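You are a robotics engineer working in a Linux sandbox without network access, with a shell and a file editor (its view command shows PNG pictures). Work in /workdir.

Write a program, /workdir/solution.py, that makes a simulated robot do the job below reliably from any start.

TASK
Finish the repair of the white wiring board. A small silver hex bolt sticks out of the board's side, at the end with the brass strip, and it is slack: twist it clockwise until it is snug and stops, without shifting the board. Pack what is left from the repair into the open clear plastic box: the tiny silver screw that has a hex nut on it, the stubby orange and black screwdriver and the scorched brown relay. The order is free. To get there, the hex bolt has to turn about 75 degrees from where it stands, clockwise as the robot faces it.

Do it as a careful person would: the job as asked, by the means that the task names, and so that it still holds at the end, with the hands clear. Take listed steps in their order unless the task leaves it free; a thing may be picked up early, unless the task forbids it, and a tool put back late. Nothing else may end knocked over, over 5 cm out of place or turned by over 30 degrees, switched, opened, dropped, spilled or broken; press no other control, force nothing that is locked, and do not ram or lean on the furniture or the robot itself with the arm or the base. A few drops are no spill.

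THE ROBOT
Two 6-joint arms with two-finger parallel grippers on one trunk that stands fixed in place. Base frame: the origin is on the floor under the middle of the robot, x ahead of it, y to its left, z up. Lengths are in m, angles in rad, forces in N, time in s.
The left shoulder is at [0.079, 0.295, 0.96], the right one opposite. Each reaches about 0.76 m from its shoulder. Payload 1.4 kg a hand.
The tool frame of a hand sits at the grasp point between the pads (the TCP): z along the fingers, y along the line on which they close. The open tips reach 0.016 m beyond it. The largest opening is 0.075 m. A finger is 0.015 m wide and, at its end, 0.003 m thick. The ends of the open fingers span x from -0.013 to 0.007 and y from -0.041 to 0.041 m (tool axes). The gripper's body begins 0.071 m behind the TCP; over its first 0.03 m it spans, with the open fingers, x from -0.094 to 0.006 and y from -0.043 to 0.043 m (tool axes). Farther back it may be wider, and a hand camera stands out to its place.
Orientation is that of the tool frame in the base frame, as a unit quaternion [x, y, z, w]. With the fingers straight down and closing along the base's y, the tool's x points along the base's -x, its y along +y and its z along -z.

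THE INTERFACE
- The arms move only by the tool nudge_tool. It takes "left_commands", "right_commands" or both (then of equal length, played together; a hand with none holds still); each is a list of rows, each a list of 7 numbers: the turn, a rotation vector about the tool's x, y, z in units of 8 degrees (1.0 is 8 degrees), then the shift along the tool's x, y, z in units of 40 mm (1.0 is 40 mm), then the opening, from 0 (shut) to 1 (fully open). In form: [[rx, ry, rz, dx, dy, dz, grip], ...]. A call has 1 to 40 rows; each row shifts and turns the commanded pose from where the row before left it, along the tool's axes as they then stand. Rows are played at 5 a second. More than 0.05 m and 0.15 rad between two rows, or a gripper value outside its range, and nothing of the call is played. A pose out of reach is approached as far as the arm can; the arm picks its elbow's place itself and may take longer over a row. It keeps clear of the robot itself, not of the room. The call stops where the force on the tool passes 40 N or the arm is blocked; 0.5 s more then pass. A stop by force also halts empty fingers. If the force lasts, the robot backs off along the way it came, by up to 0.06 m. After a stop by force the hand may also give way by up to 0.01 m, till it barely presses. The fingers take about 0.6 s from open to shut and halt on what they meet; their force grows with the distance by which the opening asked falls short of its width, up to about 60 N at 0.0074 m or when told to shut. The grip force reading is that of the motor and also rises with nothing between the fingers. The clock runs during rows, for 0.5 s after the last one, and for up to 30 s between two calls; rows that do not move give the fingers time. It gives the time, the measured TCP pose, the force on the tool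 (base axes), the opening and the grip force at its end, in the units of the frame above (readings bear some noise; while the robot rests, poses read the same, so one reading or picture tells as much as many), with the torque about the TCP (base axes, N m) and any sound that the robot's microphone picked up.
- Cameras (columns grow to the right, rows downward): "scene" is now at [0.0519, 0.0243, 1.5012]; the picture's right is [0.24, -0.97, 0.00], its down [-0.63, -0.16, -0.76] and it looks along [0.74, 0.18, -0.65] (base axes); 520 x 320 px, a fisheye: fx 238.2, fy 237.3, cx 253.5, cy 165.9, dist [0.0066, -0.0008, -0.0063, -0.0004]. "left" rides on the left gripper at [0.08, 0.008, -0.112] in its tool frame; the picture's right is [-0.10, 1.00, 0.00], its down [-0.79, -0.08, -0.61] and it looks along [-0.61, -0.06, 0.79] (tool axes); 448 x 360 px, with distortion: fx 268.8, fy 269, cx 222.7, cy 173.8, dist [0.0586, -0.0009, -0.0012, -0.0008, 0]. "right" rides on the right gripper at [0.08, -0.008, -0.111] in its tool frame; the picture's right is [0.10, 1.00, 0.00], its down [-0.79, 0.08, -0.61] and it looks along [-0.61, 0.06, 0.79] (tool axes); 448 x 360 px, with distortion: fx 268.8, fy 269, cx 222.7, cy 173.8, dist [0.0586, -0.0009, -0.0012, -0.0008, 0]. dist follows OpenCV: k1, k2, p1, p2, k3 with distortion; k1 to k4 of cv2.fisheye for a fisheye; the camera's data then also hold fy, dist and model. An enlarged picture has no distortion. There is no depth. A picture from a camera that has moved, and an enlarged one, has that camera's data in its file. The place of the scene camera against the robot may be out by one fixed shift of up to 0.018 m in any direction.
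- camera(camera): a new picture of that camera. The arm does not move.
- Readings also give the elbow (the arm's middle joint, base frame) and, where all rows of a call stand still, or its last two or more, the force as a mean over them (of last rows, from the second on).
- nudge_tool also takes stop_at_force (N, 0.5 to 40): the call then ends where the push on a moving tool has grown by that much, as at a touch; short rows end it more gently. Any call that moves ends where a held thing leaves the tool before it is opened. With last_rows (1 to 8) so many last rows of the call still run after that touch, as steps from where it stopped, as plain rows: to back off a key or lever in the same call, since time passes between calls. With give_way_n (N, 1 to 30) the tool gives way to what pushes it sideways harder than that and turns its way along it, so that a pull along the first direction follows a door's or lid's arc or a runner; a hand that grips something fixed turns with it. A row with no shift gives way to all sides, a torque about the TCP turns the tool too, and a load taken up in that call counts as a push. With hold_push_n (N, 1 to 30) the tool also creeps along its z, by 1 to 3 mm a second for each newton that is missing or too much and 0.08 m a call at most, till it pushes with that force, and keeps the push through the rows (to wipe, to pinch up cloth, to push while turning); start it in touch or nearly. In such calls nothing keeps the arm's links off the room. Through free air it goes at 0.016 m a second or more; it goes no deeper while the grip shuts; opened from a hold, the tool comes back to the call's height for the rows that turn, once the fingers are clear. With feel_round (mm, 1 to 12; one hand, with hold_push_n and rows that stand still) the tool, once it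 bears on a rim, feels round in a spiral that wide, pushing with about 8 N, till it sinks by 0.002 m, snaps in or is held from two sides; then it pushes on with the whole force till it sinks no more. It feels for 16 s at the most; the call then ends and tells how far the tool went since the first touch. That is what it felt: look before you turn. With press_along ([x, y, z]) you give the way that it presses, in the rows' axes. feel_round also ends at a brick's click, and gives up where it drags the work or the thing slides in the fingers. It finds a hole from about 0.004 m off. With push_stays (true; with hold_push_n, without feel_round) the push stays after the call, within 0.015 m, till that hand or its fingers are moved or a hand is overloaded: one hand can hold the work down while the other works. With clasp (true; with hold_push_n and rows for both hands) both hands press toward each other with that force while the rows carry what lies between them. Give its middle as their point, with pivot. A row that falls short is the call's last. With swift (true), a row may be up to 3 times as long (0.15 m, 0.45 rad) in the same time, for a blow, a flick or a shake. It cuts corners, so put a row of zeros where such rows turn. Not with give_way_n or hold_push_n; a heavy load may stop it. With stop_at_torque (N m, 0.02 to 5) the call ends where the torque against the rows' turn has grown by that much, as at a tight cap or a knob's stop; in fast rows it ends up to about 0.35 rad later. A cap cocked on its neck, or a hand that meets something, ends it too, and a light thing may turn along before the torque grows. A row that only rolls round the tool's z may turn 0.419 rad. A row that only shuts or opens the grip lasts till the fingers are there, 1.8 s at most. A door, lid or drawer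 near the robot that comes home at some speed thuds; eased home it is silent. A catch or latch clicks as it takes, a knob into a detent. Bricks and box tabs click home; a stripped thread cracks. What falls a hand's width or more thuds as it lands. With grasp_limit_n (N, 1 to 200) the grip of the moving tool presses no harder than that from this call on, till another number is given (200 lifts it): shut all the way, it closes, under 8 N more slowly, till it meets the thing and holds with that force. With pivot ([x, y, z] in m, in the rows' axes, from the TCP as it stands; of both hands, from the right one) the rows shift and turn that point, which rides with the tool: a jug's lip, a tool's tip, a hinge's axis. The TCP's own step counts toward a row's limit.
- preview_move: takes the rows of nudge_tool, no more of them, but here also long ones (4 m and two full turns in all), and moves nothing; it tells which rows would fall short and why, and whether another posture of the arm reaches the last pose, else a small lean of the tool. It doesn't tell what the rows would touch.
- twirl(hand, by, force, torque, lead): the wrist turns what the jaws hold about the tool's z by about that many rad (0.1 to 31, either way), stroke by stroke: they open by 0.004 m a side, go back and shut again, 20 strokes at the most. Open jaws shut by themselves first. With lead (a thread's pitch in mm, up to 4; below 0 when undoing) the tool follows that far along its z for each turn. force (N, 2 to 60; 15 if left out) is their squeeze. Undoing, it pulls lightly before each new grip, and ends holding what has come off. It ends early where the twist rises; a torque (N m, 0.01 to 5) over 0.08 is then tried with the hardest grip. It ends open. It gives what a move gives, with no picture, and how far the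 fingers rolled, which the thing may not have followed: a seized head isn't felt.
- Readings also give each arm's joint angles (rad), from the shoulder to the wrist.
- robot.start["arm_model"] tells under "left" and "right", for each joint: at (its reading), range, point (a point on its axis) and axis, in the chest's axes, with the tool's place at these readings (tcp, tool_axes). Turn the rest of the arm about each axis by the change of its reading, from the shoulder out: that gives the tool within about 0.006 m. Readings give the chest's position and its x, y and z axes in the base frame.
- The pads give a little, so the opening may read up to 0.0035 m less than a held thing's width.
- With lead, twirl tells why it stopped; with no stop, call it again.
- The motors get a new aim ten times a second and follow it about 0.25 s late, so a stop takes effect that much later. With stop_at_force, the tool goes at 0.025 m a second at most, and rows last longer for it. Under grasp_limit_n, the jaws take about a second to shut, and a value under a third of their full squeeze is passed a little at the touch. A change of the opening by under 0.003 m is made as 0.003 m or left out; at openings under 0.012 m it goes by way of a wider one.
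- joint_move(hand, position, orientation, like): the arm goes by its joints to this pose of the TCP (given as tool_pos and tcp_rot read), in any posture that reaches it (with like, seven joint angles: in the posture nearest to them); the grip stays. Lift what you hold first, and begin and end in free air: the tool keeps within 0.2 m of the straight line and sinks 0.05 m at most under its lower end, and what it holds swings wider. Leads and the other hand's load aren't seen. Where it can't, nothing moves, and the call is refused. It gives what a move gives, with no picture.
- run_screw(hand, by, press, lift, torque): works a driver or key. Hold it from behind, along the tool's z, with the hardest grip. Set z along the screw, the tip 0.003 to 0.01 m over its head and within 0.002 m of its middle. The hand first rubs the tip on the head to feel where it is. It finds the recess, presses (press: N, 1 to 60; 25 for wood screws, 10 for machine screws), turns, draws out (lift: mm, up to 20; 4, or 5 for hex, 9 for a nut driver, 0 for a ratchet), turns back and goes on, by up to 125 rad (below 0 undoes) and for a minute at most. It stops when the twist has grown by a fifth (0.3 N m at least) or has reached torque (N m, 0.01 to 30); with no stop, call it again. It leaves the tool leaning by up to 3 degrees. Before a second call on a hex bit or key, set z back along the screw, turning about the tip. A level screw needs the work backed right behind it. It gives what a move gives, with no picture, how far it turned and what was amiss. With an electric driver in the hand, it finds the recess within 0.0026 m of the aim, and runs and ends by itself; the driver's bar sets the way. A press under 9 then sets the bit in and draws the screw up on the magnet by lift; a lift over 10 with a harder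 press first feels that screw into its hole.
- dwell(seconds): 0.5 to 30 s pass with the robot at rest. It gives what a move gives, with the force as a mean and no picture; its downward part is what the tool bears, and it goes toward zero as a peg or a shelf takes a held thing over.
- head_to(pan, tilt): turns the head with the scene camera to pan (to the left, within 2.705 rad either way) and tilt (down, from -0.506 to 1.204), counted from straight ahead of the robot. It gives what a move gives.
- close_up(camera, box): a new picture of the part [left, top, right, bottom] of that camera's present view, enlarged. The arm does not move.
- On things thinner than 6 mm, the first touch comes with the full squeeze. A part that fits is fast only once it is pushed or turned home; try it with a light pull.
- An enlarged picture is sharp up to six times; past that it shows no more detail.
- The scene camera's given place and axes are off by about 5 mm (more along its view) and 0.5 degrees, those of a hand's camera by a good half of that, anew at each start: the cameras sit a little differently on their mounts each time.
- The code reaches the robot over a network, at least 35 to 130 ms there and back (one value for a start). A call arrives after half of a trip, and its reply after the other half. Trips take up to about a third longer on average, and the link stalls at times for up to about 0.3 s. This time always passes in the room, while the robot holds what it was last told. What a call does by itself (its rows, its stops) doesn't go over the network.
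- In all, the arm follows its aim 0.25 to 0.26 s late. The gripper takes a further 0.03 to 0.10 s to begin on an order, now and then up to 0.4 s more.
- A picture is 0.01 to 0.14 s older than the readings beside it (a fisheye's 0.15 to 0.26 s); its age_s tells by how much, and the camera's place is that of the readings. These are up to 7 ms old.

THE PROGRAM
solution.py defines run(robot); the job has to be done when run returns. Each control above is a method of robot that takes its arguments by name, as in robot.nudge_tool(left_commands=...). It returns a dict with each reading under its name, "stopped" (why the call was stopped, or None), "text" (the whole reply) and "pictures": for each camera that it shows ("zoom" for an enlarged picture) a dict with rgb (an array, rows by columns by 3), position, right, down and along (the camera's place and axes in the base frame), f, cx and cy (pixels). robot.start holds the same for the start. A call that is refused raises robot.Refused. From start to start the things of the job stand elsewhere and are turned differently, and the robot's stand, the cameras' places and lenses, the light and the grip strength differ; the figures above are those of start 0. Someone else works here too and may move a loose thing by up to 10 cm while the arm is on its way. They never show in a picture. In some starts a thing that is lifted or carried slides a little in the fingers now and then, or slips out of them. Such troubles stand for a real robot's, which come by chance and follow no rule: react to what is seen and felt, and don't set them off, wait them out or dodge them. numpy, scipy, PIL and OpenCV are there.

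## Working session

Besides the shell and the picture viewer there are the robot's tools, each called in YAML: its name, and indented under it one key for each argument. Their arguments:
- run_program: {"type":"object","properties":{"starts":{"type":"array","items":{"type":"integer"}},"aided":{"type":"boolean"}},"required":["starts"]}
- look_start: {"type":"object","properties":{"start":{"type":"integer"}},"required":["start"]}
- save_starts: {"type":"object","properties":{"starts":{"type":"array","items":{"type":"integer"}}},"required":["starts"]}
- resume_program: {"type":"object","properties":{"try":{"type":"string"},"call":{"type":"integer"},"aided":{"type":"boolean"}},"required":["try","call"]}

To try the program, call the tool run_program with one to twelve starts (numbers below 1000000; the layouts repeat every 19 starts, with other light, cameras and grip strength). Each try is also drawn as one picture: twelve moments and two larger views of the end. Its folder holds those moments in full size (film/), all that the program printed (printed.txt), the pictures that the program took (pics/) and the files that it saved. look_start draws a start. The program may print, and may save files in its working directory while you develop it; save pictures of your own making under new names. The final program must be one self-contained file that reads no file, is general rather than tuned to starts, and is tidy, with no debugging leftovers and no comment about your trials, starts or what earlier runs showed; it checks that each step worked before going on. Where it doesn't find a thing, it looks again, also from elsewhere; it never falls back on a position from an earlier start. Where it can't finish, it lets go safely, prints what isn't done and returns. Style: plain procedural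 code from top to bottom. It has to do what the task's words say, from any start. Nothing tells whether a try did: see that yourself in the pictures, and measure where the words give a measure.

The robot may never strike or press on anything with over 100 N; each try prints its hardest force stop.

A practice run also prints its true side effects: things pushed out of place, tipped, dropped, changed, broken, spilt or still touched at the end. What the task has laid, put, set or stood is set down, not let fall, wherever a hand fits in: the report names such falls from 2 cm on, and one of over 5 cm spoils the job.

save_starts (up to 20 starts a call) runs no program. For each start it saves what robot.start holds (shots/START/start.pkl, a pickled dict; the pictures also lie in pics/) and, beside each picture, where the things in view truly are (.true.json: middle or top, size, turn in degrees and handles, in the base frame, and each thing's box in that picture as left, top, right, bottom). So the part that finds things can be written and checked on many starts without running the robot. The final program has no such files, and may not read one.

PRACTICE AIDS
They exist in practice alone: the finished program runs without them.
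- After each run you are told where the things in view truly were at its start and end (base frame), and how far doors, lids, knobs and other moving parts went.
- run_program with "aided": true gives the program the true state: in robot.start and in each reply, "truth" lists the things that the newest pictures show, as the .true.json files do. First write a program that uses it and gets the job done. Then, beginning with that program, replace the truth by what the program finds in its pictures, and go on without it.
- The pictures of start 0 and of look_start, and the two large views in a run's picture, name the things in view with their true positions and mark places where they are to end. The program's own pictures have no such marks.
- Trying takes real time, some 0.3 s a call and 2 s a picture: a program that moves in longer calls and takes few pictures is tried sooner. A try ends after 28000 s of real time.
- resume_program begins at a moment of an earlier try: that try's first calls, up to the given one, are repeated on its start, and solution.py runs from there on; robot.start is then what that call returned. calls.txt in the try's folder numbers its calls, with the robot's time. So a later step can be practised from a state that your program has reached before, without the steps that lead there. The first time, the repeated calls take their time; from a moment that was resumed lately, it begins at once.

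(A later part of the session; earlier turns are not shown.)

run_program:
  starts: [5,6,7,12,15,18]

```text
start 5: the program ran to its end; ended at 470 s after 216 calls; force stops 0; side effects: none; picture: runs/016_start5/film.png
truly, at the start (base frame, m): hex bolt middle [0.345, -0.166, 0.714], turned to 75.0 degrees (shut 0.0, open 1800.0); spare screw with nut middle [0.475, 0.204, 0.712], turned -69.0 degrees; lidded parts box middle [0.573, 0.063, 0.735], turned 111.0 degrees; stubby screwdriver middle [0.593, 0.225, 0.721], turned 101.0 degrees; scorched relay middle [0.7, 0.159, 0.716], turned 70.0 degrees; plug-in relay middle [0.408, -0.218, 0.767], turned -179.0 degrees; plug-in relay middle [0.431, -0.218, 0.767], turned -179.0 degrees; plug-in relay middle [0.455, -0.217, 0.767], turned -179.0 degrees; ninth front relay base middle [0.408, -0.218, 0.739], slid to 0.0 (shut 0.0, open 0.0); eighth front relay base middle [0.431, -0.217, 0.739], slid to 0.0 (shut 0.0, open 0.0); yellow wire length middle [0.404, -0.259, 0.744], turned to -0.0 degrees (shut 0.0, open 110.0); seventh front relay base middle [0.455, -0.217, 0.739], slid to 0.0 (shut 0.0, open 0.0); yellow wire length middle [0.398, -0.287, 0.757], turned to 0.0 degrees (shut 0.0, open 110.0); black wire length middle [0.428, -0.259, 0.744], turned to -0.1 degrees (shut 0.0, open 110.0); black wire length middle [0.436, -0.259, 0.744], turned to -0.0 degrees (shut 0.0, open 110.0); sixth front relay base middle [0.481, -0.217, 0.738], slid to -0.0 (shut 0.0, open 0.0)
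truly, at the end (base frame, m): hex bolt middle [0.345, -0.166, 0.714], turned to -0.0 degrees (shut 0.0, open 1800.0); spare screw with nut middle [0.591, 0.063, 0.716], turned -82.0 degrees; lidded parts box middle [0.573, 0.064, 0.735], turned 110.0 degrees; stubby screwdriver middle [0.578, 0.047, 0.725], turned 125.0 degrees; scorched relay middle [0.57, 0.102, 0.72], turned 153.0 degrees
truly, parts that move: hex bolt turns from 0 (shut) to 1800 (open) degrees: 75 at the start, -0 to 75 on the way, -0 at the end; ninth front relay base slides from 0 (shut) to 0 (open) mm: 0 at the start, 0 to 0 on the way, 0 at the end; eighth front relay base slides from 0 (shut) to 0 (open) mm: 0 at the start, 0 to 0 on the way, 0 at the end; yellow wire length turns from 0 (shut) to 110 (open) degrees: -0 at the start, -1.3 to -0 on the way, -1.3 at the end; seventh front relay base slides from 0 (shut) to 0 (open) mm: 0 at the start, 0 to 0 on the way, 0 at the end; yellow wire length turns from 0 (shut) to 110 (open) degrees: 0 at the start, 0 to 0 on the way, 0 at the end; black wire length turns from 0 (shut) to 110 (open) degrees: -0.1 at the start, -0.3 to -0.1 on the way, -0.3 at the end; black wire length turns from 0 (shut) to 110 (open) degrees: -0 at the start, -0.1 to -0 on the way, -0.1 at the end
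0 13  2] [ 2  0 -1]
 saw 0.82 [0 0 0]
locate [88 88 88] [ 9 14  1] [ 2  0 -1]
 saw 0.32 [-1  2  0]
  at [ 3.2 -0.6  2.7] [-0. -1.  0.] [4.0, -1.5, -1.1] 0.0599 #70
grip 41.2
release plan [ 30  -4   3 -86  -7   7] 0.26
locate [85 85 84] [ 9 10  2] [ 2  0 -2]
 saw 0.72 [0 0 0]
 saw 0.58 [ 8 -4 11]
release plan [ 30  -4   3 -86  -7   7] 0.26 0.26
locate [85 84 85] [ 9 10  3] [ 3  0 -1]
 saw 0.49 [ 4  1 -1]
  at [ 1.6 -0.8  0.9] [ 0. -0.  0.] [-4.7, 2.3, 2.0] 0.0412 #83
  at [ 1.6 -0.8  0.9] [ 0. -0.  0.] [-4.5, 3.8, 1.8] 0.0502 #85
survey 0.17 [ 354 -163    1] box [585  72 110] 0.6
things screwdriver [606  35 134] 0.54 screw [484 213   0] 0.52
grasp plan screw [  0 -26   3   0   1  11] 0.51
locate [99 99 99] [10 11  6] [ 2  0 -2]
 saw 0.59 [2 0 0]
locate [102 102 102] [10 11  6] [ 2  0 -2]
 saw 0.4 [-1 -1  0]
  at [-0.1 -0.3  0.8] [-0.  0. -0.] [-3.6, 0.9, 2.4] 0.0281 #106
grip 8.9
release plan [ 10  21   9 -89   3 -16] 0.72
locate [98 98 98] [10 10 -1] [ 3 -1 -1]
 saw 0.85 [ 0 -2  0]
 saw 0.56 [ 8 -4 12]
 saw 0.6 [ -2   6 361]
release plan [  16   -8    7 -164   25    4] 0.51 2.06
locate [84 84 84] [11 11  2] [ 2 -1 -1]
 saw 0.53 [ 2 -2  0]
  at [ 3.4 -2.3  0.6] [-1. -1. -0.] [-2.5, 0.9, 1.5] 0.0089 #120
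  at [ 0.9 -0.5 -2.1] [-0. -0. -0.] [-5.3, 2.6, 1.7] 0.0181 #122
survey 0.17 [ 354 -163    1] box [585  72 110] 0.63
things screwdriver [608  36 137] 0.55
survey 0.17 [ 354 -163    1] box [584  72 110] 0.63
things screwdriver [608  36 136] 0.55
swing plan [ 38 -67 -60] 0.48
bolt seen 0.01 [ 6 -9 -2] 0.8
  reh [ 1.7  1.5 -1.3] [-0.7 -0.2 -2.8] [-0.7  0.3  0.2] 0.5
sw 3 fl 2 st 16 gain 14.6 sum 14.6 off [ 0.1 -0.  -2.2]
  reh [-1.7  0.4  1.4] [-0.3 -0.6  1.8] [-0.4 -0.6  0.9] 1.8
  reh [-0.9 -0.1 -0.4] [ 0.3 -0.5 -0.6] [-0.8 -0.8  1. ] 0.2
sw -41 fl 18 st 16 gain 16.5 sum 31.2 off [-1.  -0.8 -0.6]
  reh [ 0.9 -0.  -0.2] [ 0.2 -0.2 -1. ] [-0.1 -0.3  0.5] 0.5
sw -25 fl 33 st 16 gain 14.6 sum 45.8 off [ 0.2 -0.  -0.5]
  reh [-1.1 -0.2 -0. ] [0.2 0.3 0.3] [ 0.4 -0.2  0. ] 0.1
sw -11 fl 50 st 16 gain 17.2 sum 62.9 off [0.8 0.5 0.2]
  reh [-0.2  0.1 -0.6] [-1.6 -0.1  1.1] [-0.7 -0.7  1. ] 1.0
sw -52 fl 2 st 9 gain 12.1 sum 75.1 off [-1.8 -0.3 -0.2]
  reh [ 1.  -0.9 -1.3] [0.5 1.  0.2] [-0.6 -0.7  1.3] 0.3
sw -52 fl 2 st 6 gain 0.6 sum 75.7 off [-0.1  0.5  0.6]
survey 0.17 [ 354 -163    1] box [585  72 110] 0.63
things screwdriver [608  37 137] 0.55
The bolt is snug and the three things are in the box.
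real s 1185 {'nudge': 1028, 'close': 60, 'head_': 2, 'dwell': 6}

start 6: the program ran to its end; ended at 472 s after 223 calls; force stops 0; side effects: none; picture: runs/016_start6/film.png
truly, at the start (base frame, m): hex bolt middle [0.353, -0.212, 0.714], turned to 75.0 degrees (shut 0.0, open 1800.0); spare screw with nut middle [0.507, 0.155, 0.712], turned -83.0 degrees; lidded parts box middle [0.584, -0.034, 0.735], turned 136.0 degrees; stubby screwdriver middle [0.623, 0.137, 0.721], turned -123.0 degrees; scorched relay middle [0.699, 0.123, 0.716], turned 71.0 degrees; plug-in relay middle [0.418, -0.262, 0.767], turned -178.0 degrees; plug-in relay middle [0.441, -0.261, 0.767], turned -178.0 degrees; plug-in relay middle [0.465, -0.26, 0.767], turned -178.0 degrees; ninth front relay base middle [0.418, -0.262, 0.739], slid to 0.0 (shut 0.0, open 0.0); eighth front relay base middle [0.441, -0.261, 0.739], slid to 0.0 (shut 0.0, open 0.0); seventh front relay base middle [0.464, -0.26, 0.739], slid to 0.0 (shut 0.0, open 0.0); yellow wire length middle [0.415, -0.304, 0.744], turned to -0.0 degrees (shut 0.0, open 110.0); black wire length middle [0.439, -0.303, 0.744], turned to -0.1 degrees (shut 0.0, open 110.0); sixth front relay base middle [0.491, -0.259, 0.738], slid to -0.0 (shut 0.0, open 0.0); yellow wire length middle [0.41, -0.331, 0.757], turned to 0.0 degrees (shut 0.0, open 110.0); black wire length middle [0.447, -0.302, 0.744], turned to -0.0 degrees (shut 0.0, open 110.0)
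truly, at the end (base frame, m): hex bolt middle [0.353, -0.212, 0.714], turned to -0.0 degrees (shut 0.0, open 1800.0); spare screw with nut middle [0.562, -0.02, 0.714], turned -108.0 degrees; lidded parts box middle [0.581, -0.033, 0.735], turned 138.0 degrees; stubby screwdriver middle [0.591, -0.056, 0.725], turned 163.0 degrees; scorched relay middle [0.553, -0.002, 0.72], turned 115.0 degrees
truly, parts that move: hex bolt turns from 0 (shut) to 1800 (open) degrees: 75 at the start, -0 to 75 on the way, -0 at the end; ninth front relay base slides from 0 (shut) to 0 (open) mm: 0 at the start, 0 to 0 on the way, 0 at the end; eighth front relay base slides from 0 (shut) to 0 (open) mm: 0 at the start, 0 to 0 on the way, 0 at the end; seventh front relay base slides from 0 (shut) to 0 (open) mm: 0 at the start, 0 to 0 on the way, 0 at the end; yellow wire length turns from 0 (shut) to 110 (open) degrees: -0 at the start, -1.3 to -0 on the way, -1.3 at the end; black wire length turns from 0 (shut) to 110 (open) degrees: -0.1 at the start, -0.3 to -0.1 on the way, -0.3 at the end; sixth front relay base slides from 0 (shut) to 0 (open) mm: -0 at the start, -0 to -0 on the way, -0 at the end; yellow wire length turns from 0 (shut) to 110 (open) degrees: 0 at the start, 0 to 0 on the way, 0 at the end
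2] [ 0. -0.  0.] [0.3, 0.3, 1.4] 0.0601 #67
grip 41.2
release plan [  41   -1   13 -190  -19    6] 1.41
locate [81 81 81] [-6  3 -6] [1 1 0]
 saw 0.52 [1 3 1]
 saw 0.0
release plan [ 17  -5   7 -88 -20 -22] 1.38 1.4
locate [81 81 81] [-5  3 -5] [1 1 1]
 saw 0.48 [ 1 -2  0]
  at [ 0.8 -0.8  0.9] [-0. -0. -0.] [-6.0, 3.2, 1.4] 0.0412 #81
  at [ 2.4 -1.3  2.3] [-0. -1. -0.] [-0.3, 0.5, -0.1] 0.0502 #83
survey -12.42 [ 342 -212    3] box [573 -35 138] 0.67
things screwdriver [611 -65 165] 0.52 screw [499 150   0] 0.68
grasp plan screw [ 0  5  5  0  1 11] 0.21
locate [95 95 95] [-5  2 -3] [0 0 0]
 saw 0.51 [1 3 0]
locate [94 94 94] [-5  0 -5] [0 0 0]
 saw 0.44 [0 0 0]
  at [-0.8  0.5 -1.5] [ 0.  0. -0.] [-1.3, 0.0, 1.5] 0.0295 #104
grip 9.0
release plan [  17   -6    3 -178   29    5] 0.2
locate [90 90 89] [-6  2 -5] [0 1 1]
 saw 0.66 [0 2 0]
 saw 0.53 [ 10 -13  -4]
 saw 0.51 [ 20 -12 365]
release plan [  17   -5    3 -179   28    5] 0.19 0.2
locate [77 77 77] [-6  3 -5] [0 1 0]
 saw 0.47 [ 4 -2  0]
  at [-0.2  0.4 -0.3] [0. 0. 0.] [-4.6, 2.2, 1.5] 0.009 #115
  at [ 0.  -0.1  0.1] [-0.  0.  0.] [-2.1, 1.1, 0.2] 0.018 #117
survey -12.42 [ 342 -212    3] box [573 -34 139] 0.67
things screwdriver [611 -64 165] 0.52
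survey -12.42 [ 342 -212    3] box [573 -34 139] 0.67
things screwdriver [611 -65 164] 0.52
swing plan [ 33 -62 -62] 1.09
  reh [ 2.7 -0.7 -3. ] [ 1.5  1.1 -0.6] [-0.1 -0.2  0.1] 1.2
  reh [ 1.1  0.1 -0.2] [ 0.1 -1.7  0.5] [-0.2  0.2  0.1] 1.8
  reh [ 0.6  1.3 -1. ] [-1.1 -0.3  0.7] [-0.  -0.  -0.1] 0.4
sw -1 fl 59 st 16 gain 14.8 sum 14.8 off [-1.4  0.5  0.1]
  reh [0.8 1.1 0.3] [-0.3 -0.7  2.6] [-0.4 -0.5  0.8] 2.6
  reh [-0.7 -0.4 -0.2] [0.5 0.7 0.1] [-1.  -0.4  0.8] 0.3
sw -38 fl 19 st 16 gain 20.9 sum 35.6 off [0.9 0.9 1. ]
  reh [-0.3 -0.6 -1.5] [ 1.  -1.   0.6] [-0.6  0.2  0.8] 1.1
sw -25 fl 35 st 16 gain 15.2 sum 50.8 off [0.3 0.2 0. ]
  reh [-0.5  0.3 -0.8] [ 1.1 -0.2 -0.8] [-0.4 -0.3  0.4] 0.1
sw -9 fl 50 st 16 gain 15.7 sum 66.5 off [ 0.8  0.3 -0.7]
  reh [-1.6  1.  -0.5] [1.8 1.2 1.5] [ 0.3 -0.1  0.7] 0.9
sw 5 fl 59 st 15 gain 9.1 sum 75.6 off [1.7 1.  1. ]
  reh [-0.7 -2.7  1.3] [-0.3 -0.2  1.5] [-1.7  0.2  1. ] 1.4
  reh [ 0.   1.  -0.7] [-0.7 -1.8  0.6] [-0.9 -0.2  1.1] 1.6
sw -49 fl 59 st 6 gain -0.5 sum 75.1 off [ 0.2 -0.  -1.2]
survey -12.42 [ 342 -212    3] box [573 -34 139] 0.67
things screwdriver [610 -65 164] 0.51
The bolt is snug and the three things are in the box.
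real s 1207 {'nudge': 1060, 'close': 52, 'head_': 1, 'dwell': 3}

start 7: the program ran to its end; ended at 510 s after 237 calls; force stops 1, the hardest at 40 N; side effects: none; picture: runs/016_start7/film.png
truly, at the start (base frame, m): hex bolt middle [0.334, 0.091, 0.714], turned to 75.0 degrees (shut 0.0, open 1800.0); spare screw with nut middle [0.245, 0.367, 0.712], turned -176.0 degrees; lidded parts box middle [0.369, 0.403, 0.735], turned -32.0 degrees; stubby screwdriver middle [0.279, 0.541, 0.721], turned -123.0 degrees; scorched relay middle [0.366, 0.571, 0.716], turned 113.0 degrees; plug-in relay middle [0.416, 0.097, 0.767], turned -136.0 degrees; plug-in relay middle [0.433, 0.113, 0.767], turned -136.0 degrees; ninth front relay base middle [0.416, 0.097, 0.739], slid to 0.0 (shut 0.0, open 0.0); yellow wire length middle [0.457, 0.04, 0.757], turned to 0.0 degrees (shut 0.0, open 110.0); plug-in relay middle [0.449, 0.13, 0.767], turned -136.0 degrees; yellow wire length middle [0.442, 0.064, 0.744], turned to -0.0 degrees (shut 0.0, open 110.0); eighth front relay base middle [0.432, 0.113, 0.739], slid to 0.0 (shut 0.0, open 0.0); yellow wire length middle [0.487, 0.023, 0.767], turned to 0.0 degrees (shut 0.0, open 110.0); black wire length middle [0.459, 0.081, 0.744], turned to -0.1 degrees (shut 0.0, open 110.0); black wire length middle [0.473, 0.056, 0.753], turned to -0.0 degrees (shut 0.0, open 110.0); black wire length middle [0.456, 0.062, 0.734], turned to 0.0 degrees (shut 0.0, open 110.0)
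truly, at the end (base frame, m): hex bolt middle [0.334, 0.091, 0.714], turned to -0.0 degrees (shut 0.0, open 1800.0); spare screw with nut middle [0.345, 0.437, 0.714], turned 130.0 degrees; lidded parts box middle [0.374, 0.4, 0.735], turned -34.0 degrees; stubby screwdriver middle [0.391, 0.396, 0.725], turned 137.0 degrees; scorched relay middle [0.353, 0.402, 0.725], turned 46.0 degrees; lid middle [0.007, 0.605, 0.723], turned 134.0 degrees; tester dial middle [0.183, 0.783, 0.757], turned to 0.0 degrees (shut 0.0, open 80.0); plug-in relay middle [0.112, 0.848, 0.718], turned 94.0 degrees; tester relay base middle [0.244, 0.77, 0.76], slid to 0.0 (shut 0.0, open 0.0); nine volt battery middle [0.045, 0.931, 0.715], turned 138.0 degrees; plug-in relay middle [0.138, 0.876, 0.718], turned 94.0 degrees; nine volt battery middle [0.234, 0.831, 0.773], turned 134.0 degrees; spares tray middle [0.105, 0.911, 0.717], turned 134.0 degrees; battery holder middle [0.235, 0.831, 0.753], slid to 0.0 (shut 0.0, open 0.0); relay tester middle [0.252, 0.761, 0.726], turned 134.0 degrees
truly, parts that move: hex bolt turns from 0 (shut) to 1800 (open) degrees: 75 at the start, -0 to 75 on the way, -0 at the end; ninth front relay base slides from 0 (shut) to 0 (open) mm: 0 at the start, 0 to 0 on the way, 0 at the end; yellow wire length turns from 0 (shut) to 110 (open) degrees: 0 at the start, 0 to 0 on the way, 0 at the end; yellow wire length turns from 0 (shut) to 110 (open) degrees: -0 at the start, -1.5 to -0 on the way, -1.5 at the end; eighth front relay base slides from 0 (shut) to 0 (open) mm: 0 at the start, 0 to 0 on the way, 0 at the end; yellow wire length turns from 0 (shut) to 110 (open) degrees: 0 at the start, 0 to 0 on the way, 0 at the end; black wire length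 turns from 0 (shut) to 110 (open) degrees: -0.1 at the start, -0.3 to -0.1 on the way, -0.3 at the end; black wire length turns from 0 (shut) to 110 (open) degrees: -0 at the start, -0 to -0 on the way, -0 at the end

 saw 0.47 [-1  2  0]
  at [2.4 0.7 0.9] [-0. -1.  0.] [1.3, -0.7, -2.6] 0.0304 #100
Trying again, as the left hand was stopped: stopped in row 1 (left hand): the force on the tool passed its limit at 40 N (the readings are from after the stop); the commanded pose is now the measured one
Trying again, as the left hand was stopped: stopped in row 6 (left hand): the held thing left the tool; the commanded pose is now the measured one
survey 3.82 [345  72  44] box [384 384 145] 0.64
things screwdriver [425 369 138] 0.67 screw [255 311   0] 1.03
grasp plan screw [  0 -57   2   0   1  11] 0.66
locate [88 88 88] [  8 -16   1] [-2 -2  3]
 saw 0.93 [0 4 0]
locate [97 96 97] [  9 -16   1] [-2 -2  3]
 saw 0.79 [-1  1  0]
  at [-1.5  0.6 -0.6] [ 0.  0. -0.] [0.1, 0.1, 0.5] 0.028 #123
grip 8.8
release plan [  54    0    7 -181    6   -3] 0.23
locate [94 94 94] [ 10 -15   1] [-2 -2  3]
 saw 0.84 [-1  1  4]
 saw 0.54 [ 8 -2  2]
 saw 0.68 [  8  -5 175]
release plan [  54   -8    3 -181    5    7] 0.07 0.17
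locate [83 83 83] [ 11 -17   1] [-2 -3  2]
 saw 0.44 [2 0 0]
  at [-1.7  0.1 -0.9] [0. 0. 0.] [-0.9, -0.5, 1.9] 0.0088 #133
  at [-1.7  0.4 -1.3] [0. 0. 0.] [-2.0, 0.0, 1.0] 0.018 #135
survey 3.82 [345  72  44] box [383 384 145] 0.64
things screwdriver [424 369 136] 0.67
survey 3.82 [345  72  44] box [383 384 146] 0.64
things screwdriver [424 369 136] 0.67
swing plan [ 45 -29   7] 0.0
bolt seen 0.01 [ 7 -1 -4] 0.62
  reh [ 1.1 -1.7  4.5] [ 1.  -0.7  0.2] [ 0.1 -0.1 -0.7] 0.7
  reh [0.6 0.3 0.1] [ 0.1 -1.1  0.5] [ 0.1 -0.3 -0.8] 1.2
sw 3 fl 2 st 16 gain 15.4 sum 15.4 off [ 0.9 -0.2  1.4]
  reh [0.3 1.8 4.8] [ 0.1 -0.4  0.3] [ 0.9 -0.2 -0.2] 0.4
  reh [1.7 1.1 2.1] [-1.1 -0.9 -0.5] [ 0.6 -0.1 -0.1] 0.9
sw 18 fl 19 st 16 gain 16.0 sum 31.4 off [-1.9  0.1 -0.8]
  reh [-0.6 -0.6  0.8] [1.9 0.3 1.6] [ 0.8  0.6 -1.1] 0.8
sw 35 fl 34 st 16 gain 15.8 sum 47.2 off [-0.5 -0.4  0.7]
  reh [ 2.1  1.  -0.8] [ 3.   0.2 -2. ] [-0.2 -0.3 -0.9] 0.9
  reh [-1.9 -0.   0.3] [-1.6 -0.2  0.2] [-0.6 -0.5 -0.5] 0.2
sw -5 fl 54 st 16 gain 19.2 sum 66.5 off [-0.  -0.1  0.7]
  reh [1.2 0.1 3.6] [-0.6 -0.   0.5] [ 0.9 -0.5 -0.1] 0.1
sw 8 fl 3 st 15 gain 8.9 sum 75.4 off [-0.4 -0.3  1.2]
  reh [0.8 0.2 2. ] [ 0.5 -0.1  2. ] [ 0.9 -0.2 -0.1] 0.0
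sw 9 fl 3 st 6 gain 0.3 sum 75.7 off [0.1 0.1 1.7]
survey 3.82 [345  72  44] box [383 385 145] 0.63
things screwdriver [424 369 137] 0.67
The bolt is snug and the three things are in the box.
real s 1472 {'nudge': 1265, 'close': 74, 'head_': 2, 'dwell': 17}

start 12: the program ran to its end; ended at 538 s after 248 calls; force stops 0; side effects: none; picture: runs/016_start12/film.png
truly, at the start (base frame, m): hex bolt middle [0.318, -0.166, 0.714], turned to 75.0 degrees (shut 0.0, open 1800.0); spare screw with nut middle [0.44, 0.239, 0.712], turned 149.0 degrees; lidded parts box middle [0.536, 0.018, 0.735], turned -93.0 degrees; stubby screwdriver middle [0.533, 0.21, 0.721], turned -102.0 degrees; scorched relay middle [0.645, 0.188, 0.716], turned 74.0 degrees; plug-in relay middle [0.385, -0.213, 0.767], turned -175.0 degrees; plug-in relay middle [0.409, -0.21, 0.767], turned -175.0 degrees; plug-in relay middle [0.432, -0.208, 0.767], turned -175.0 degrees; ninth front relay base middle [0.385, -0.212, 0.739], slid to 0.0 (shut 0.0, open 0.0); eighth front relay base middle [0.409, -0.21, 0.739], slid to 0.0 (shut 0.0, open 0.0); seventh front relay base middle [0.432, -0.208, 0.739], slid to 0.0 (shut 0.0, open 0.0); yellow wire length middle [0.385, -0.254, 0.744], turned to -0.0 degrees (shut 0.0, open 110.0); black wire length middle [0.408, -0.252, 0.744], turned to -0.1 degrees (shut 0.0, open 110.0); yellow wire length middle [0.381, -0.282, 0.757], turned to 0.0 degrees (shut 0.0, open 110.0); black wire length middle [0.417, -0.251, 0.744], turned to -0.0 degrees (shut 0.0, open 110.0); sixth front relay base middle [0.458, -0.205, 0.738], slid to -0.0 (shut 0.0, open 0.0)
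truly, at the end (base frame, m): spare screw with nut middle [0.569, 0.055, 0.714], turned 41.0 degrees; lidded parts box middle [0.54, 0.02, 0.735], turned -94.0 degrees; stubby screwdriver middle [0.533, -0.003, 0.725], turned 105.0 degrees; scorched relay middle [0.533, 0.056, 0.721], turned -88.0 degrees
truly, parts that move: hex bolt turns from 0 (shut) to 1800 (open) degrees: 75 at the start, -0 to 75 on the way, 0 at the end; ninth front relay base slides from 0 (shut) to 0 (open) mm: 0 at the start, 0 to 0 on the way, 0 at the end; eighth front relay base slides from 0 (shut) to 0 (open) mm: 0 at the start, 0 to 0 on the way, 0 at the end; seventh front relay base slides from 0 (shut) to 0 (open) mm: 0 at the start, 0 to 0 on the way, 0 at the end; yellow wire length turns from 0 (shut) to 110 (open) degrees: -0 at the start, -0.7 to -0 on the way, -0.7 at the end; black wire length turns from 0 (shut) to 110 (open) degrees: -0.1 at the start, -0.3 to -0.1 on the way, -0.3 at the end; yellow wire length turns from 0 (shut) to 110 (open) degrees: 0 at the start, 0 to 0 on the way, 0 at the end; black wire length turns from 0 (shut) to 110 (open) degrees: -0 at the start, -0.1 to -0 on the way, -0.1 at the end
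ase plan [ 30   3   3 -87  -1   8] 0.15 0.15
locate [104 104 104] [ 0 -7 -2] [ 1  1 -1]
 saw 0.27 [1 1 0]
  at [-0.8  0.7 -1.4] [-0. -0. -0.] [-2.4, 0.6, 1.5] 0.0414 #103
  at [-0.7  0.9 -1.7] [-0. -0. -0.] [-4.7, 2.3, 1.1] 0.0504 #105
survey 1.89 [ 313 -181    4] box [540   4  84] 0.66
things screwdriver [545 -34 283] 0.61 screw [443 230   0] 0.83
grasp plan screw [  0 -17   8   0   1  11] 0.52
locate [98 98 98] [ 3 -4  2] [0 1 0]
 saw 0.76 [1 2 0]
locate [99 99 99] [ 3 -5  2] [0 1 0]
 saw 0.5 [-1  0  0]
  at [ 0.6 -0.7  0.2] [-0. -0. -0.] [-0.6, 0.8, 2.9] 0.0283 #126
grip 9.2
release plan [ 40  -8  10 -83  27  -4] 0.48
locate [99 99 99] [ 1 -3 -2] [ 1  1 -1]
 saw 0.51 [ 0  6 -1]
 saw 0.49 [  1 -14  -3]
 saw 0.0
release plan [ 41  -8  10 -82  27  -4] 0.48 0.48
locate [93 93 93] [ 0 -5 -3] [ 0  1 -2]
 saw 0.33 [ 2 -6  0]
  at [ 0.3 -0.8 -0.7] [ 0. -0.  0.] [-0.5, 1.5, 1.3] 0.0092 #139
  at [ 0.4 -0.6 -0.7] [ 0. -0.  0.] [-1.8, 0.4, 1.4] 0.0183 #141
survey 1.89 [ 313 -181    4] box [542   6  84] 0.68
things screwdriver [546 -33 289] 0.6
survey 1.89 [ 313 -181    4] box [542   6  84] 0.68
things screwdriver [545 -34 289] 0.61
swing plan [ 37 -68 -62] 3.78
bolt seen 0.01 [-1 -9  0] 0.67
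bolt seen 0.01 [2 1 8] 0.9
bolt seen 0.01 [2 2 7] 0.87
  reh [ -4.3  -0.4 -10.5] [-1.9 -1.7 -5.4] [ 0.5 -0.7  1.4] 0.3
  reh [2.3 0.2 1.1] [1.2 1.  0.7] [-0.  -0.5  1.8] 0.8
sw 0 fl 0 st 16 gain 15.3 sum 15.3 off [1.  0.1 0.7]
bolt seen 0.01 [-1  0 -6] 0.75
bolt seen 0.01 [-2 -1 -9] 0.73
  reh [-0.8 -0.6  5.2] [2.8 1.  7.9] [1.1 0.7 2.9] 6.4
  reh [-1.  0. -0.] [-1.7  0.1  1.4] [0.7 1.  3.2] 1.1
sw -44 fl 15 st 16 gain 15.4 sum 30.7 off [-1.6 -0.1  0.7]
  reh [ 0.3 -1.4 -2.1] [-0.7  1.5  0.9] [0.2 0.6 2.4] 0.4
sw -29 fl 31 st 16 gain 15.1 sum 45.9 off [-1.4  0.2  0.6]
  reh [ 0.3 -1.3 -2.1] [0.3 1.5 0.4] [ 0.3 -0.1  1.9] 1.2
sw -13 fl 47 st 16 gain 16.2 sum 62.0 off [-1.4  0.1  0.6]
  reh [-2.  -1.8 -1.5] [2.5 1.6 1.5] [ 0.5 -0.3  1.8] 1.3
  reh [0.1 0.6 1.2] [0.  0.5 0.8] [-0.1 -0.4  2.3] 0.3
sw 3 fl 0 st 16 gain 12.6 sum 74.7 off [ 0.5 -0.3  0.9]
bolt seen 0.01 [-1  0 -7] 0.8
bolt seen 0.01 [-2 -1 -9] 0.77
  reh [-0.6 -0.2  6.4] [2.7 1.8 9.5] [1.  1.2 2.8] 7.3
  reh [ 0.1 -0.9 -0.4] [-0.3 -1.3  0.1] [0.9 0.6 3.3] 0.8
sw -54 fl 59 st 7 gain -0.6 sum 74.1 off [-0.1  0.2  0.5]
survey 1.89 [ 300 -174    5] box [542   6  84] 0.68
things screwdriver [546 -33 289] 0.61
Not done: the board has not stayed in its place.
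real s 1396 {'nudge': 1218, 'close': 60, 'head_': 1, 'dwell': 7}

start 15: the program ran to its end; ended at 460 s after 212 calls; force stops 0; side effects: none; picture: runs/016_start15/film.png
truly, at the start (base frame, m): hex bolt middle [0.327, 0.113, 0.714], turned to 75.0 degrees (shut 0.0, open 1800.0); lidded parts box middle [0.345, 0.427, 0.735], turned -124.0 degrees; scorched relay middle [0.316, 0.595, 0.716], turned 119.0 degrees; plug-in relay middle [0.408, 0.127, 0.767], turned -130.0 degrees; half-connected wire middle [0.455, 0.309, 0.732], turned -130.0 degrees; yellow wire length middle [0.476, 0.319, 0.742], turned to 0.0 degrees (shut 0.0, open 110.0); half-connected wire middle [0.467, 0.33, 0.731], turned -130.0 degrees; half-connected wire middle [0.447, 0.314, 0.723], turned -130.0 degrees; yellow wire length middle [0.48, 0.326, 0.74], turned to 0.0 degrees (shut 0.0, open 110.0); half-connected wire middle [0.46, 0.321, 0.729], turned -130.0 degrees; blue wire length middle [0.444, 0.286, 0.725], turned to 0.0 degrees (shut 0.0, open 110.0); white wire length middle [0.471, 0.32, 0.731], turned to -0.0 degrees (shut 0.0, open 110.0); yellow wire length middle [0.442, 0.317, 0.715], turned to 0.0 degrees (shut 0.0, open 110.0); half-connected wire middle [0.473, 0.344, 0.725], turned -130.0 degrees; yellow wire length middle [0.448, 0.279, 0.725], turned to 0.0 degrees (shut 0.0, open 110.0); yellow wire length middle [0.476, 0.328, 0.728], turned to -0.0 degrees (shut 0.0, open 110.0)
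truly, at the end (base frame, m): hex bolt middle [0.328, 0.113, 0.714], turned to -0.0 degrees (shut 0.0, open 1800.0); lidded parts box middle [0.346, 0.428, 0.735], turned -125.0 degrees; stubby screwdriver middle [0.346, 0.452, 0.725], turned -139.0 degrees; scorched relay middle [0.328, 0.399, 0.723], turned 142.0 degrees; lid middle [-0.045, 0.595, 0.723], turned 140.0 degrees; cross-head screwdriver middle [-0.108, 0.819, 0.719], turned 140.0 degrees; tester dial middle [0.114, 0.789, 0.757], turned to 0.0 degrees (shut 0.0, open 80.0); tester relay base middle [0.176, 0.781, 0.76], slid to 0.0 (shut 0.0, open 0.0); nine volt battery middle [0.161, 0.841, 0.773], turned 140.0 degrees; relay tester middle [0.185, 0.773, 0.726], turned 140.0 degrees; plug-in relay middle [0.061, 0.877, 0.718], turned 99.0 degrees; battery holder middle [0.161, 0.841, 0.753], slid to 0.0 (shut 0.0, open 0.0); spares tray middle [0.025, 0.909, 0.717], turned 140.0 degrees; plug-in relay middle [0.09, 0.905, 0.718], turned 99.0 degrees
truly, parts that move: hex bolt turns from 0 (shut) to 1800 (open) degrees: 75 at the start, -0 to 75 on the way, -0 at the end; yellow wire length turns from 0 (shut) to 110 (open) degrees: 0 at the start, 0 to 0 on the way, 0 at the end; yellow wire length turns from 0 (shut) to 110 (open) degrees: 0 at the start, 0 to 0 on the way, 0 at the end; blue wire length turns from 0 (shut) to 110 (open) degrees: 0 at the start, 0 to 0 on the way, 0 at the end; white wire length turns from 0 (shut) to 110 (open) degrees: -0 at the start, -0 to -0 on the way, -0 at the end; yellow wire length turns from 0 (shut) to 110 (open) degrees: 0 at the start, 0 to 0 on the way, 0 at the end; yellow wire length turns from 0 (shut) to 110 (open) degrees: 0 at the start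, 0 to 0 on the way, 0 at the end; yellow wire length turns from 0 (shut) to 110 (open) degrees: -0 at the start, -0 to -0 on the way, -0 at the end
1  0  0] [-1  0 -2]
 saw 0.69 [ 2 -1  1]
  at [-0.4 -0.4 -0.9] [-0.  0.  0.] [-1.4, -0.1, 1.4] 0.0467 #64
grip 27.5
release plan [-31   1   3 -96   8   1] 0.16
locate [82 82 82] [-2  4  4] [ 1  0 -2]
 saw 0.69 [ 0 -1  0]
 saw 0.6 [  3   7 353]
release plan [-31   1   3 -96   8   1] 0.16 0.16
locate [84 84 84] [-2  4  3] [ 1 -1 -2]
 saw 0.6 [0 0 0]
  at [-1.6 -0.6  0.9] [-0.  0.  0.] [-1.3, -0.7, 6.9] 0.0275 #75
  at [-1.4 -0.9  1.2] [-0.  0.  0.] [-0.5, -0.1, -0.6] 0.0365 #77
survey 2.35 [327 114  50] box [344 433  54] 0.79
things screwdriver [364 477 231] 0.57
locate [90 90 89] [-1  6  2] [-1 -1 -1]
 saw 0.65
grasp plan screw [ 0 -2  1  0  1 11] 0.28
locate [91 91 91] [-1  3 -3] [-1 -1 -2]
 saw 0.52 [ 1 -1  0]
locate [94 94 94] [ 0  2 -3] [-1 -2 -3]
 saw 0.58 [0 0 0]
  at [ 0.4  1.3 -1.1] [ 0. -0. -0.] [0.5, 0.5, 1.8] 0.0307 #99
grip 9.0
release plan [-55   5   6  -2   5   2] 0.27
locate [81 81 81] [-3  5  3] [ 0 -1 -2]
 saw 0.81 [ 0 -1  3]
 saw 0.54 [  3  12 357]
 saw 0.78 [  7  -5 175]
release plan [-10   0   5   4  14   3] 0.41 1.35
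locate [96 96 96] [-3  2  3] [ 0  0 -2]
 saw 0.56 [ 2  1 -1]
  at [ 0.   0.4 -1.3] [ 0. -0. -0.] [-3.1, -1.1, 1.3] 0.009 #113
  at [ 1.1  0.6 -0.9] [ 0. -0. -0.] [-3.1, -1.3, 1.0] 0.0179 #115
survey 2.35 [327 114  50] box [344 433  54] 0.75
things screwdriver [365 476 225] 0.56
survey 2.35 [327 114  50] box [344 433  54] 0.76
things screwdriver [365 476 225] 0.56
swing plan [ 45 -27   8] 0.01
bolt seen 0.01 [ 6  4 -2] 0.61
  reh [1.6 0.3 2.4] [-0.4 -0.5 -0.5] [ 0.4 -0.5  0.7] 0.4
sw -1 fl 59 st 16 gain 14.9 sum 14.9 off [ 1.6 -0.4  0.8]
  reh [-0.9  0.3 -0.4] [ 0.1 -0.9  1.5] [ 1.5 -0.2  0.8] 0.9
sw 15 fl 14 st 16 gain 15.7 sum 30.6 off [-1.3 -0.8  0.6]
  reh [0.1 0.9 1.1] [ 0.5  0.8 -0.9] [ 1.  -0.4 -0.2] 0.6
sw 30 fl 29 st 16 gain 15.1 sum 45.7 off [-0.5  0.1 -0.6]
  reh [ 2.  -2.5  1.3] [ 2.2 -1.   1. ] [ 0.5 -0.2  0.4] 1.3
  reh [0.  1.  1.8] [-1.3 -1.9 -0.9] [ 1.  -0.3  0.3] 1.5
sw -4 fl 53 st 16 gain 23.0 sum 68.7 off [-1.6 -0.7 -1.3]
  reh [0.2 0.5 0.3] [ 0.5 -0.7  0.6] [ 0.9 -0.7  0.8] 0.7
sw 5 fl 59 st 13 gain 6.4 sum 75.2 off [2.6 1.1 1.7]
  reh [1.7 0.8 3.1] [-3.2 -0.9 -0. ] [ 1.  -0.7  1. ] 0.9
  reh [ 3.8 -0.3  4.1] [-0.4  1.3 -0.8] [ 1.  -1.1  0.6] 1.3
sw 5 fl 59 st 6 gain -0.2 sum 75.0 off [-1.4  0.5 -1.1]
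survey 2.35 [327 114  50] box [344 433  54] 0.76
things screwdriver [365 476 225] 0.56
The bolt is snug and the three things are in the box.
real s 1321 {'nudge': 1134, 'close': 69, 'head_': 2, 'dwell': 6}

start 18: the program ran to its end; ended at 470 s after 215 calls; force stops 0; side effects: none; picture: runs/016_start18/film.png
truly, at the start (base frame, m): spare screw with nut middle [0.403, 0.16, 0.712], turned -69.0 degrees; lidded parts box middle [0.552, 0.1, 0.735], turned -137.0 degrees; stubby screwdriver middle [0.463, 0.282, 0.721], turned 124.0 degrees; scorched relay middle [0.603, 0.266, 0.716], turned 114.0 degrees; lid middle [0.243, 0.296, 0.723], turned 135.0 degrees; left brass pad middle [0.484, 0.41, 0.749], slid to 0.0 (shut 0.0, open 0.0); tester dial middle [0.418, 0.476, 0.757], turned to 0.0 degrees (shut 0.0, open 80.0); tester relay base middle [0.479, 0.463, 0.76], slid to 0.0 (shut 0.0, open 0.0); test button middle [0.515, 0.436, 0.752], slid to -0.0 (shut 0.0, open 0.003); relay tester middle [0.487, 0.455, 0.726], turned 135.0 degrees; cross-head screwdriver middle [0.199, 0.524, 0.719], turned 135.0 degrees; nine volt battery middle [0.469, 0.524, 0.773], turned 135.0 degrees; battery holder middle [0.469, 0.524, 0.753], slid to 0.0 (shut 0.0, open 0.0); plug-in relay middle [0.347, 0.541, 0.718], turned 94.0 degrees; plug-in relay middle [0.372, 0.569, 0.718], turned 95.0 degrees; plug-in relay middle [0.403, 0.594, 0.718], turned 95.0 degrees
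truly, at the end (base frame, m): hex bolt middle [0.575, -0.214, 0.714], turned to -0.0 degrees (shut 0.0, open 1800.0); spare screw with nut middle [0.545, 0.118, 0.714], turned 2.0 degrees; lidded parts box middle [0.552, 0.1, 0.735], turned -137.0 degrees; stubby screwdriver middle [0.571, 0.104, 0.725], turned -118.0 degrees; scorched relay middle [0.522, 0.08, 0.72], turned 177.0 degrees; top drawer middle [-0.105, 0.824, 0.729], slid to 0.0 (shut 0.0, open 0.304); cross-head screwdriver middle [0.199, 0.524, 0.719], turned 135.0 degrees; scrap tray middle [0.229, 0.699, 0.719], turned 135.0 degrees
truly, parts that move: left brass pad slides from 0 (shut) to 0 (open) mm: 0 at the start, 0 to 0 on the way, 0 at the end; tester dial turns from 0 (shut) to 80 (open) degrees: 0 at the start, 0 to 0 on the way, 0 at the end; tester relay base slides from 0 (shut) to 0 (open) mm: 0 at the start, 0 to 0 on the way, 0 at the end; test button slides from 0 (shut) to 3 (open) mm: -0 at the start, -0 to -0 on the way, -0 at the end; battery holder slides from 0 (shut) to 0 (open) mm: 0 at the start, 0 to 0 on the way, 0 at the end; top drawer slides from 0 (shut) to 304 (open) mm: 0 at the start, 0 to 0 on the way, 0 at the end; yellow wire length turns from 0 (shut) to 110 (open) degrees: 0 at the start, 0 to 0 on the way, 0 at the end; yellow wire length turns from 0 (shut) to 110 (open) degrees: -0 at the start, -1.3 to -0 on the way, -1.3 at the end
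0. 0.] [-0.7, -0.3, -1.3] 0.0462 #69
grip 27.4
release plan [-32   2   3 -84  30   0] 0.29
locate [87 87 87] [ 3  9 -1] [0 0 3]
 saw 0.63 [-1  1  0]
 saw 0.74 [ 11  -3 358]
release plan [-30   3   3 -93  34   0] 0.27 0.3
locate [84 84 84] [ 4 10  0] [0 0 4]
 saw 0.65 [1 0 0]
  at [-2.3  0.1 -0.8] [ 0.  1. -0.] [-3.0, 2.0, 1.6] 0.0274 #80
  at [-2.6  0.9 -1.9] [ 0.  1. -0.] [-5.0, 1.5, 1.4] 0.0365 #82
survey -8.04 [ 573 -211   45] box [556 108  44] 0.89
things screwdriver [594 131 239] 0.58 relay [535  88 140] 0.57 screw [408 167   0] 0.77
grasp plan screw [ 0 -1  3  0  1 11] 0.3
locate [98 98 98] [8 8 0] [ 1 -1  4]
 saw 0.5 [0 1 0]
locate [99 99 99] [ 7  9 -1] [ 1 -1  3]
 saw 0.47 [-1  1  0]
  at [ 1.8 -0.5 -1.1] [-0. -0.  0.] [1.7, -1.3, -2.9] 0.0295 #102
grip 4.6
release plan [ -1  18   4 -87   7  15] 0.26
locate [87 87 87] [4 8 0] [ 0 -1  3]
 saw 0.76 [ 1  1 -1]
 saw 0.73 [-1  0  2]
 saw 0.56 [ 1 -5 -7]
release plan [-10   1   3  -4  23   1] 0.2 0.23
locate [92 92 92] [4 7 0] [ 0 -1  3]
 saw 0.67 [0 0 0]
  at [-0.7  0.9 -1.8] [-0.  0. -0.] [-3.3, 1.5, 0.9] 0.0046 #116
  at [-0.9  0.6 -1.8] [-0.  0.  0.] [-2.8, 1.7, 1.5] 0.0136 #118
survey -8.04 [ 573 -211   45] box [556 108  43] 0.87
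things screwdriver [593 131 240] 0.58 relay [535  88 141] 0.57
survey -8.04 [ 573 -211   45] box [556 108  43] 0.87
things screwdriver [593 131 239] 0.58 relay [535  88 142] 0.57
swing plan [ 46 -36   0] 0.0
bolt seen 0.01 [-2  1  7] 0.75
  reh [-2.8 -2.7 -0.9] [-0.8 -0.4  0. ] [-0.1 -1.  -1.2] 0.4
sw 4 fl 4 st 16 gain 15.5 sum 15.5 off [-0.8  0.  -0.1]
  reh [ 0.9 -0.6  2.6] [-0.5 -1.1  0.7] [-0.6 -0.3 -2. ] 1.0
sw 20 fl 20 st 16 gain 15.1 sum 30.6 off [-0.7 -0.2  0.5]
  reh [ 0.2 -1.1 -0.7] [ 0.7 -5.1  2.2] [-0.6 -1.3 -1.1] 5.5
  reh [-1.5  0.8 -0.7] [-0.2  0.3 -0.4] [ 0.3 -1.5 -0.8] 0.5
sw -13 fl 43 st 16 gain 23.3 sum 54.0 off [ 1.3 -0.5  1. ]
  reh [ 2.  -0.1  3. ] [-0.4 -1.8  0.9] [-0.9 -0.8 -1. ] 2.0
  reh [-1.2  0.9 -0.8] [0.3 1.1 0. ] [ 0.4 -1.  -1.1] 1.0
sw -1 fl 58 st 16 gain 15.7 sum 69.7 off [0.5 0.2 0.2]
  reh [-0.  -0.7  2.4] [-1.   0.3 -0.5] [-0.2 -0.6 -1.4] 0.3
sw 9 fl 3 st 12 gain 4.9 sum 74.5 off [-1.6  0.2 -0.2]
  reh [0.4 1.6 0.3] [ 0.3 -1.2  0. ] [-0.1 -0.4 -2.2] 1.2
sw 10 fl 4 st 7 gain 0.9 sum 75.4 off [-0.4 -0.3 -0.3]
survey -8.04 [ 573 -211   45] box [557 108  43] 0.86
things screwdriver [594 131 239] 0.58 relay [535  87 142] 0.57
The bolt is snug and the three things are in the box.
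real s 1182 {'nudge': 1014, 'close': 63, 'head_': 2, 'dwell': 6}
```

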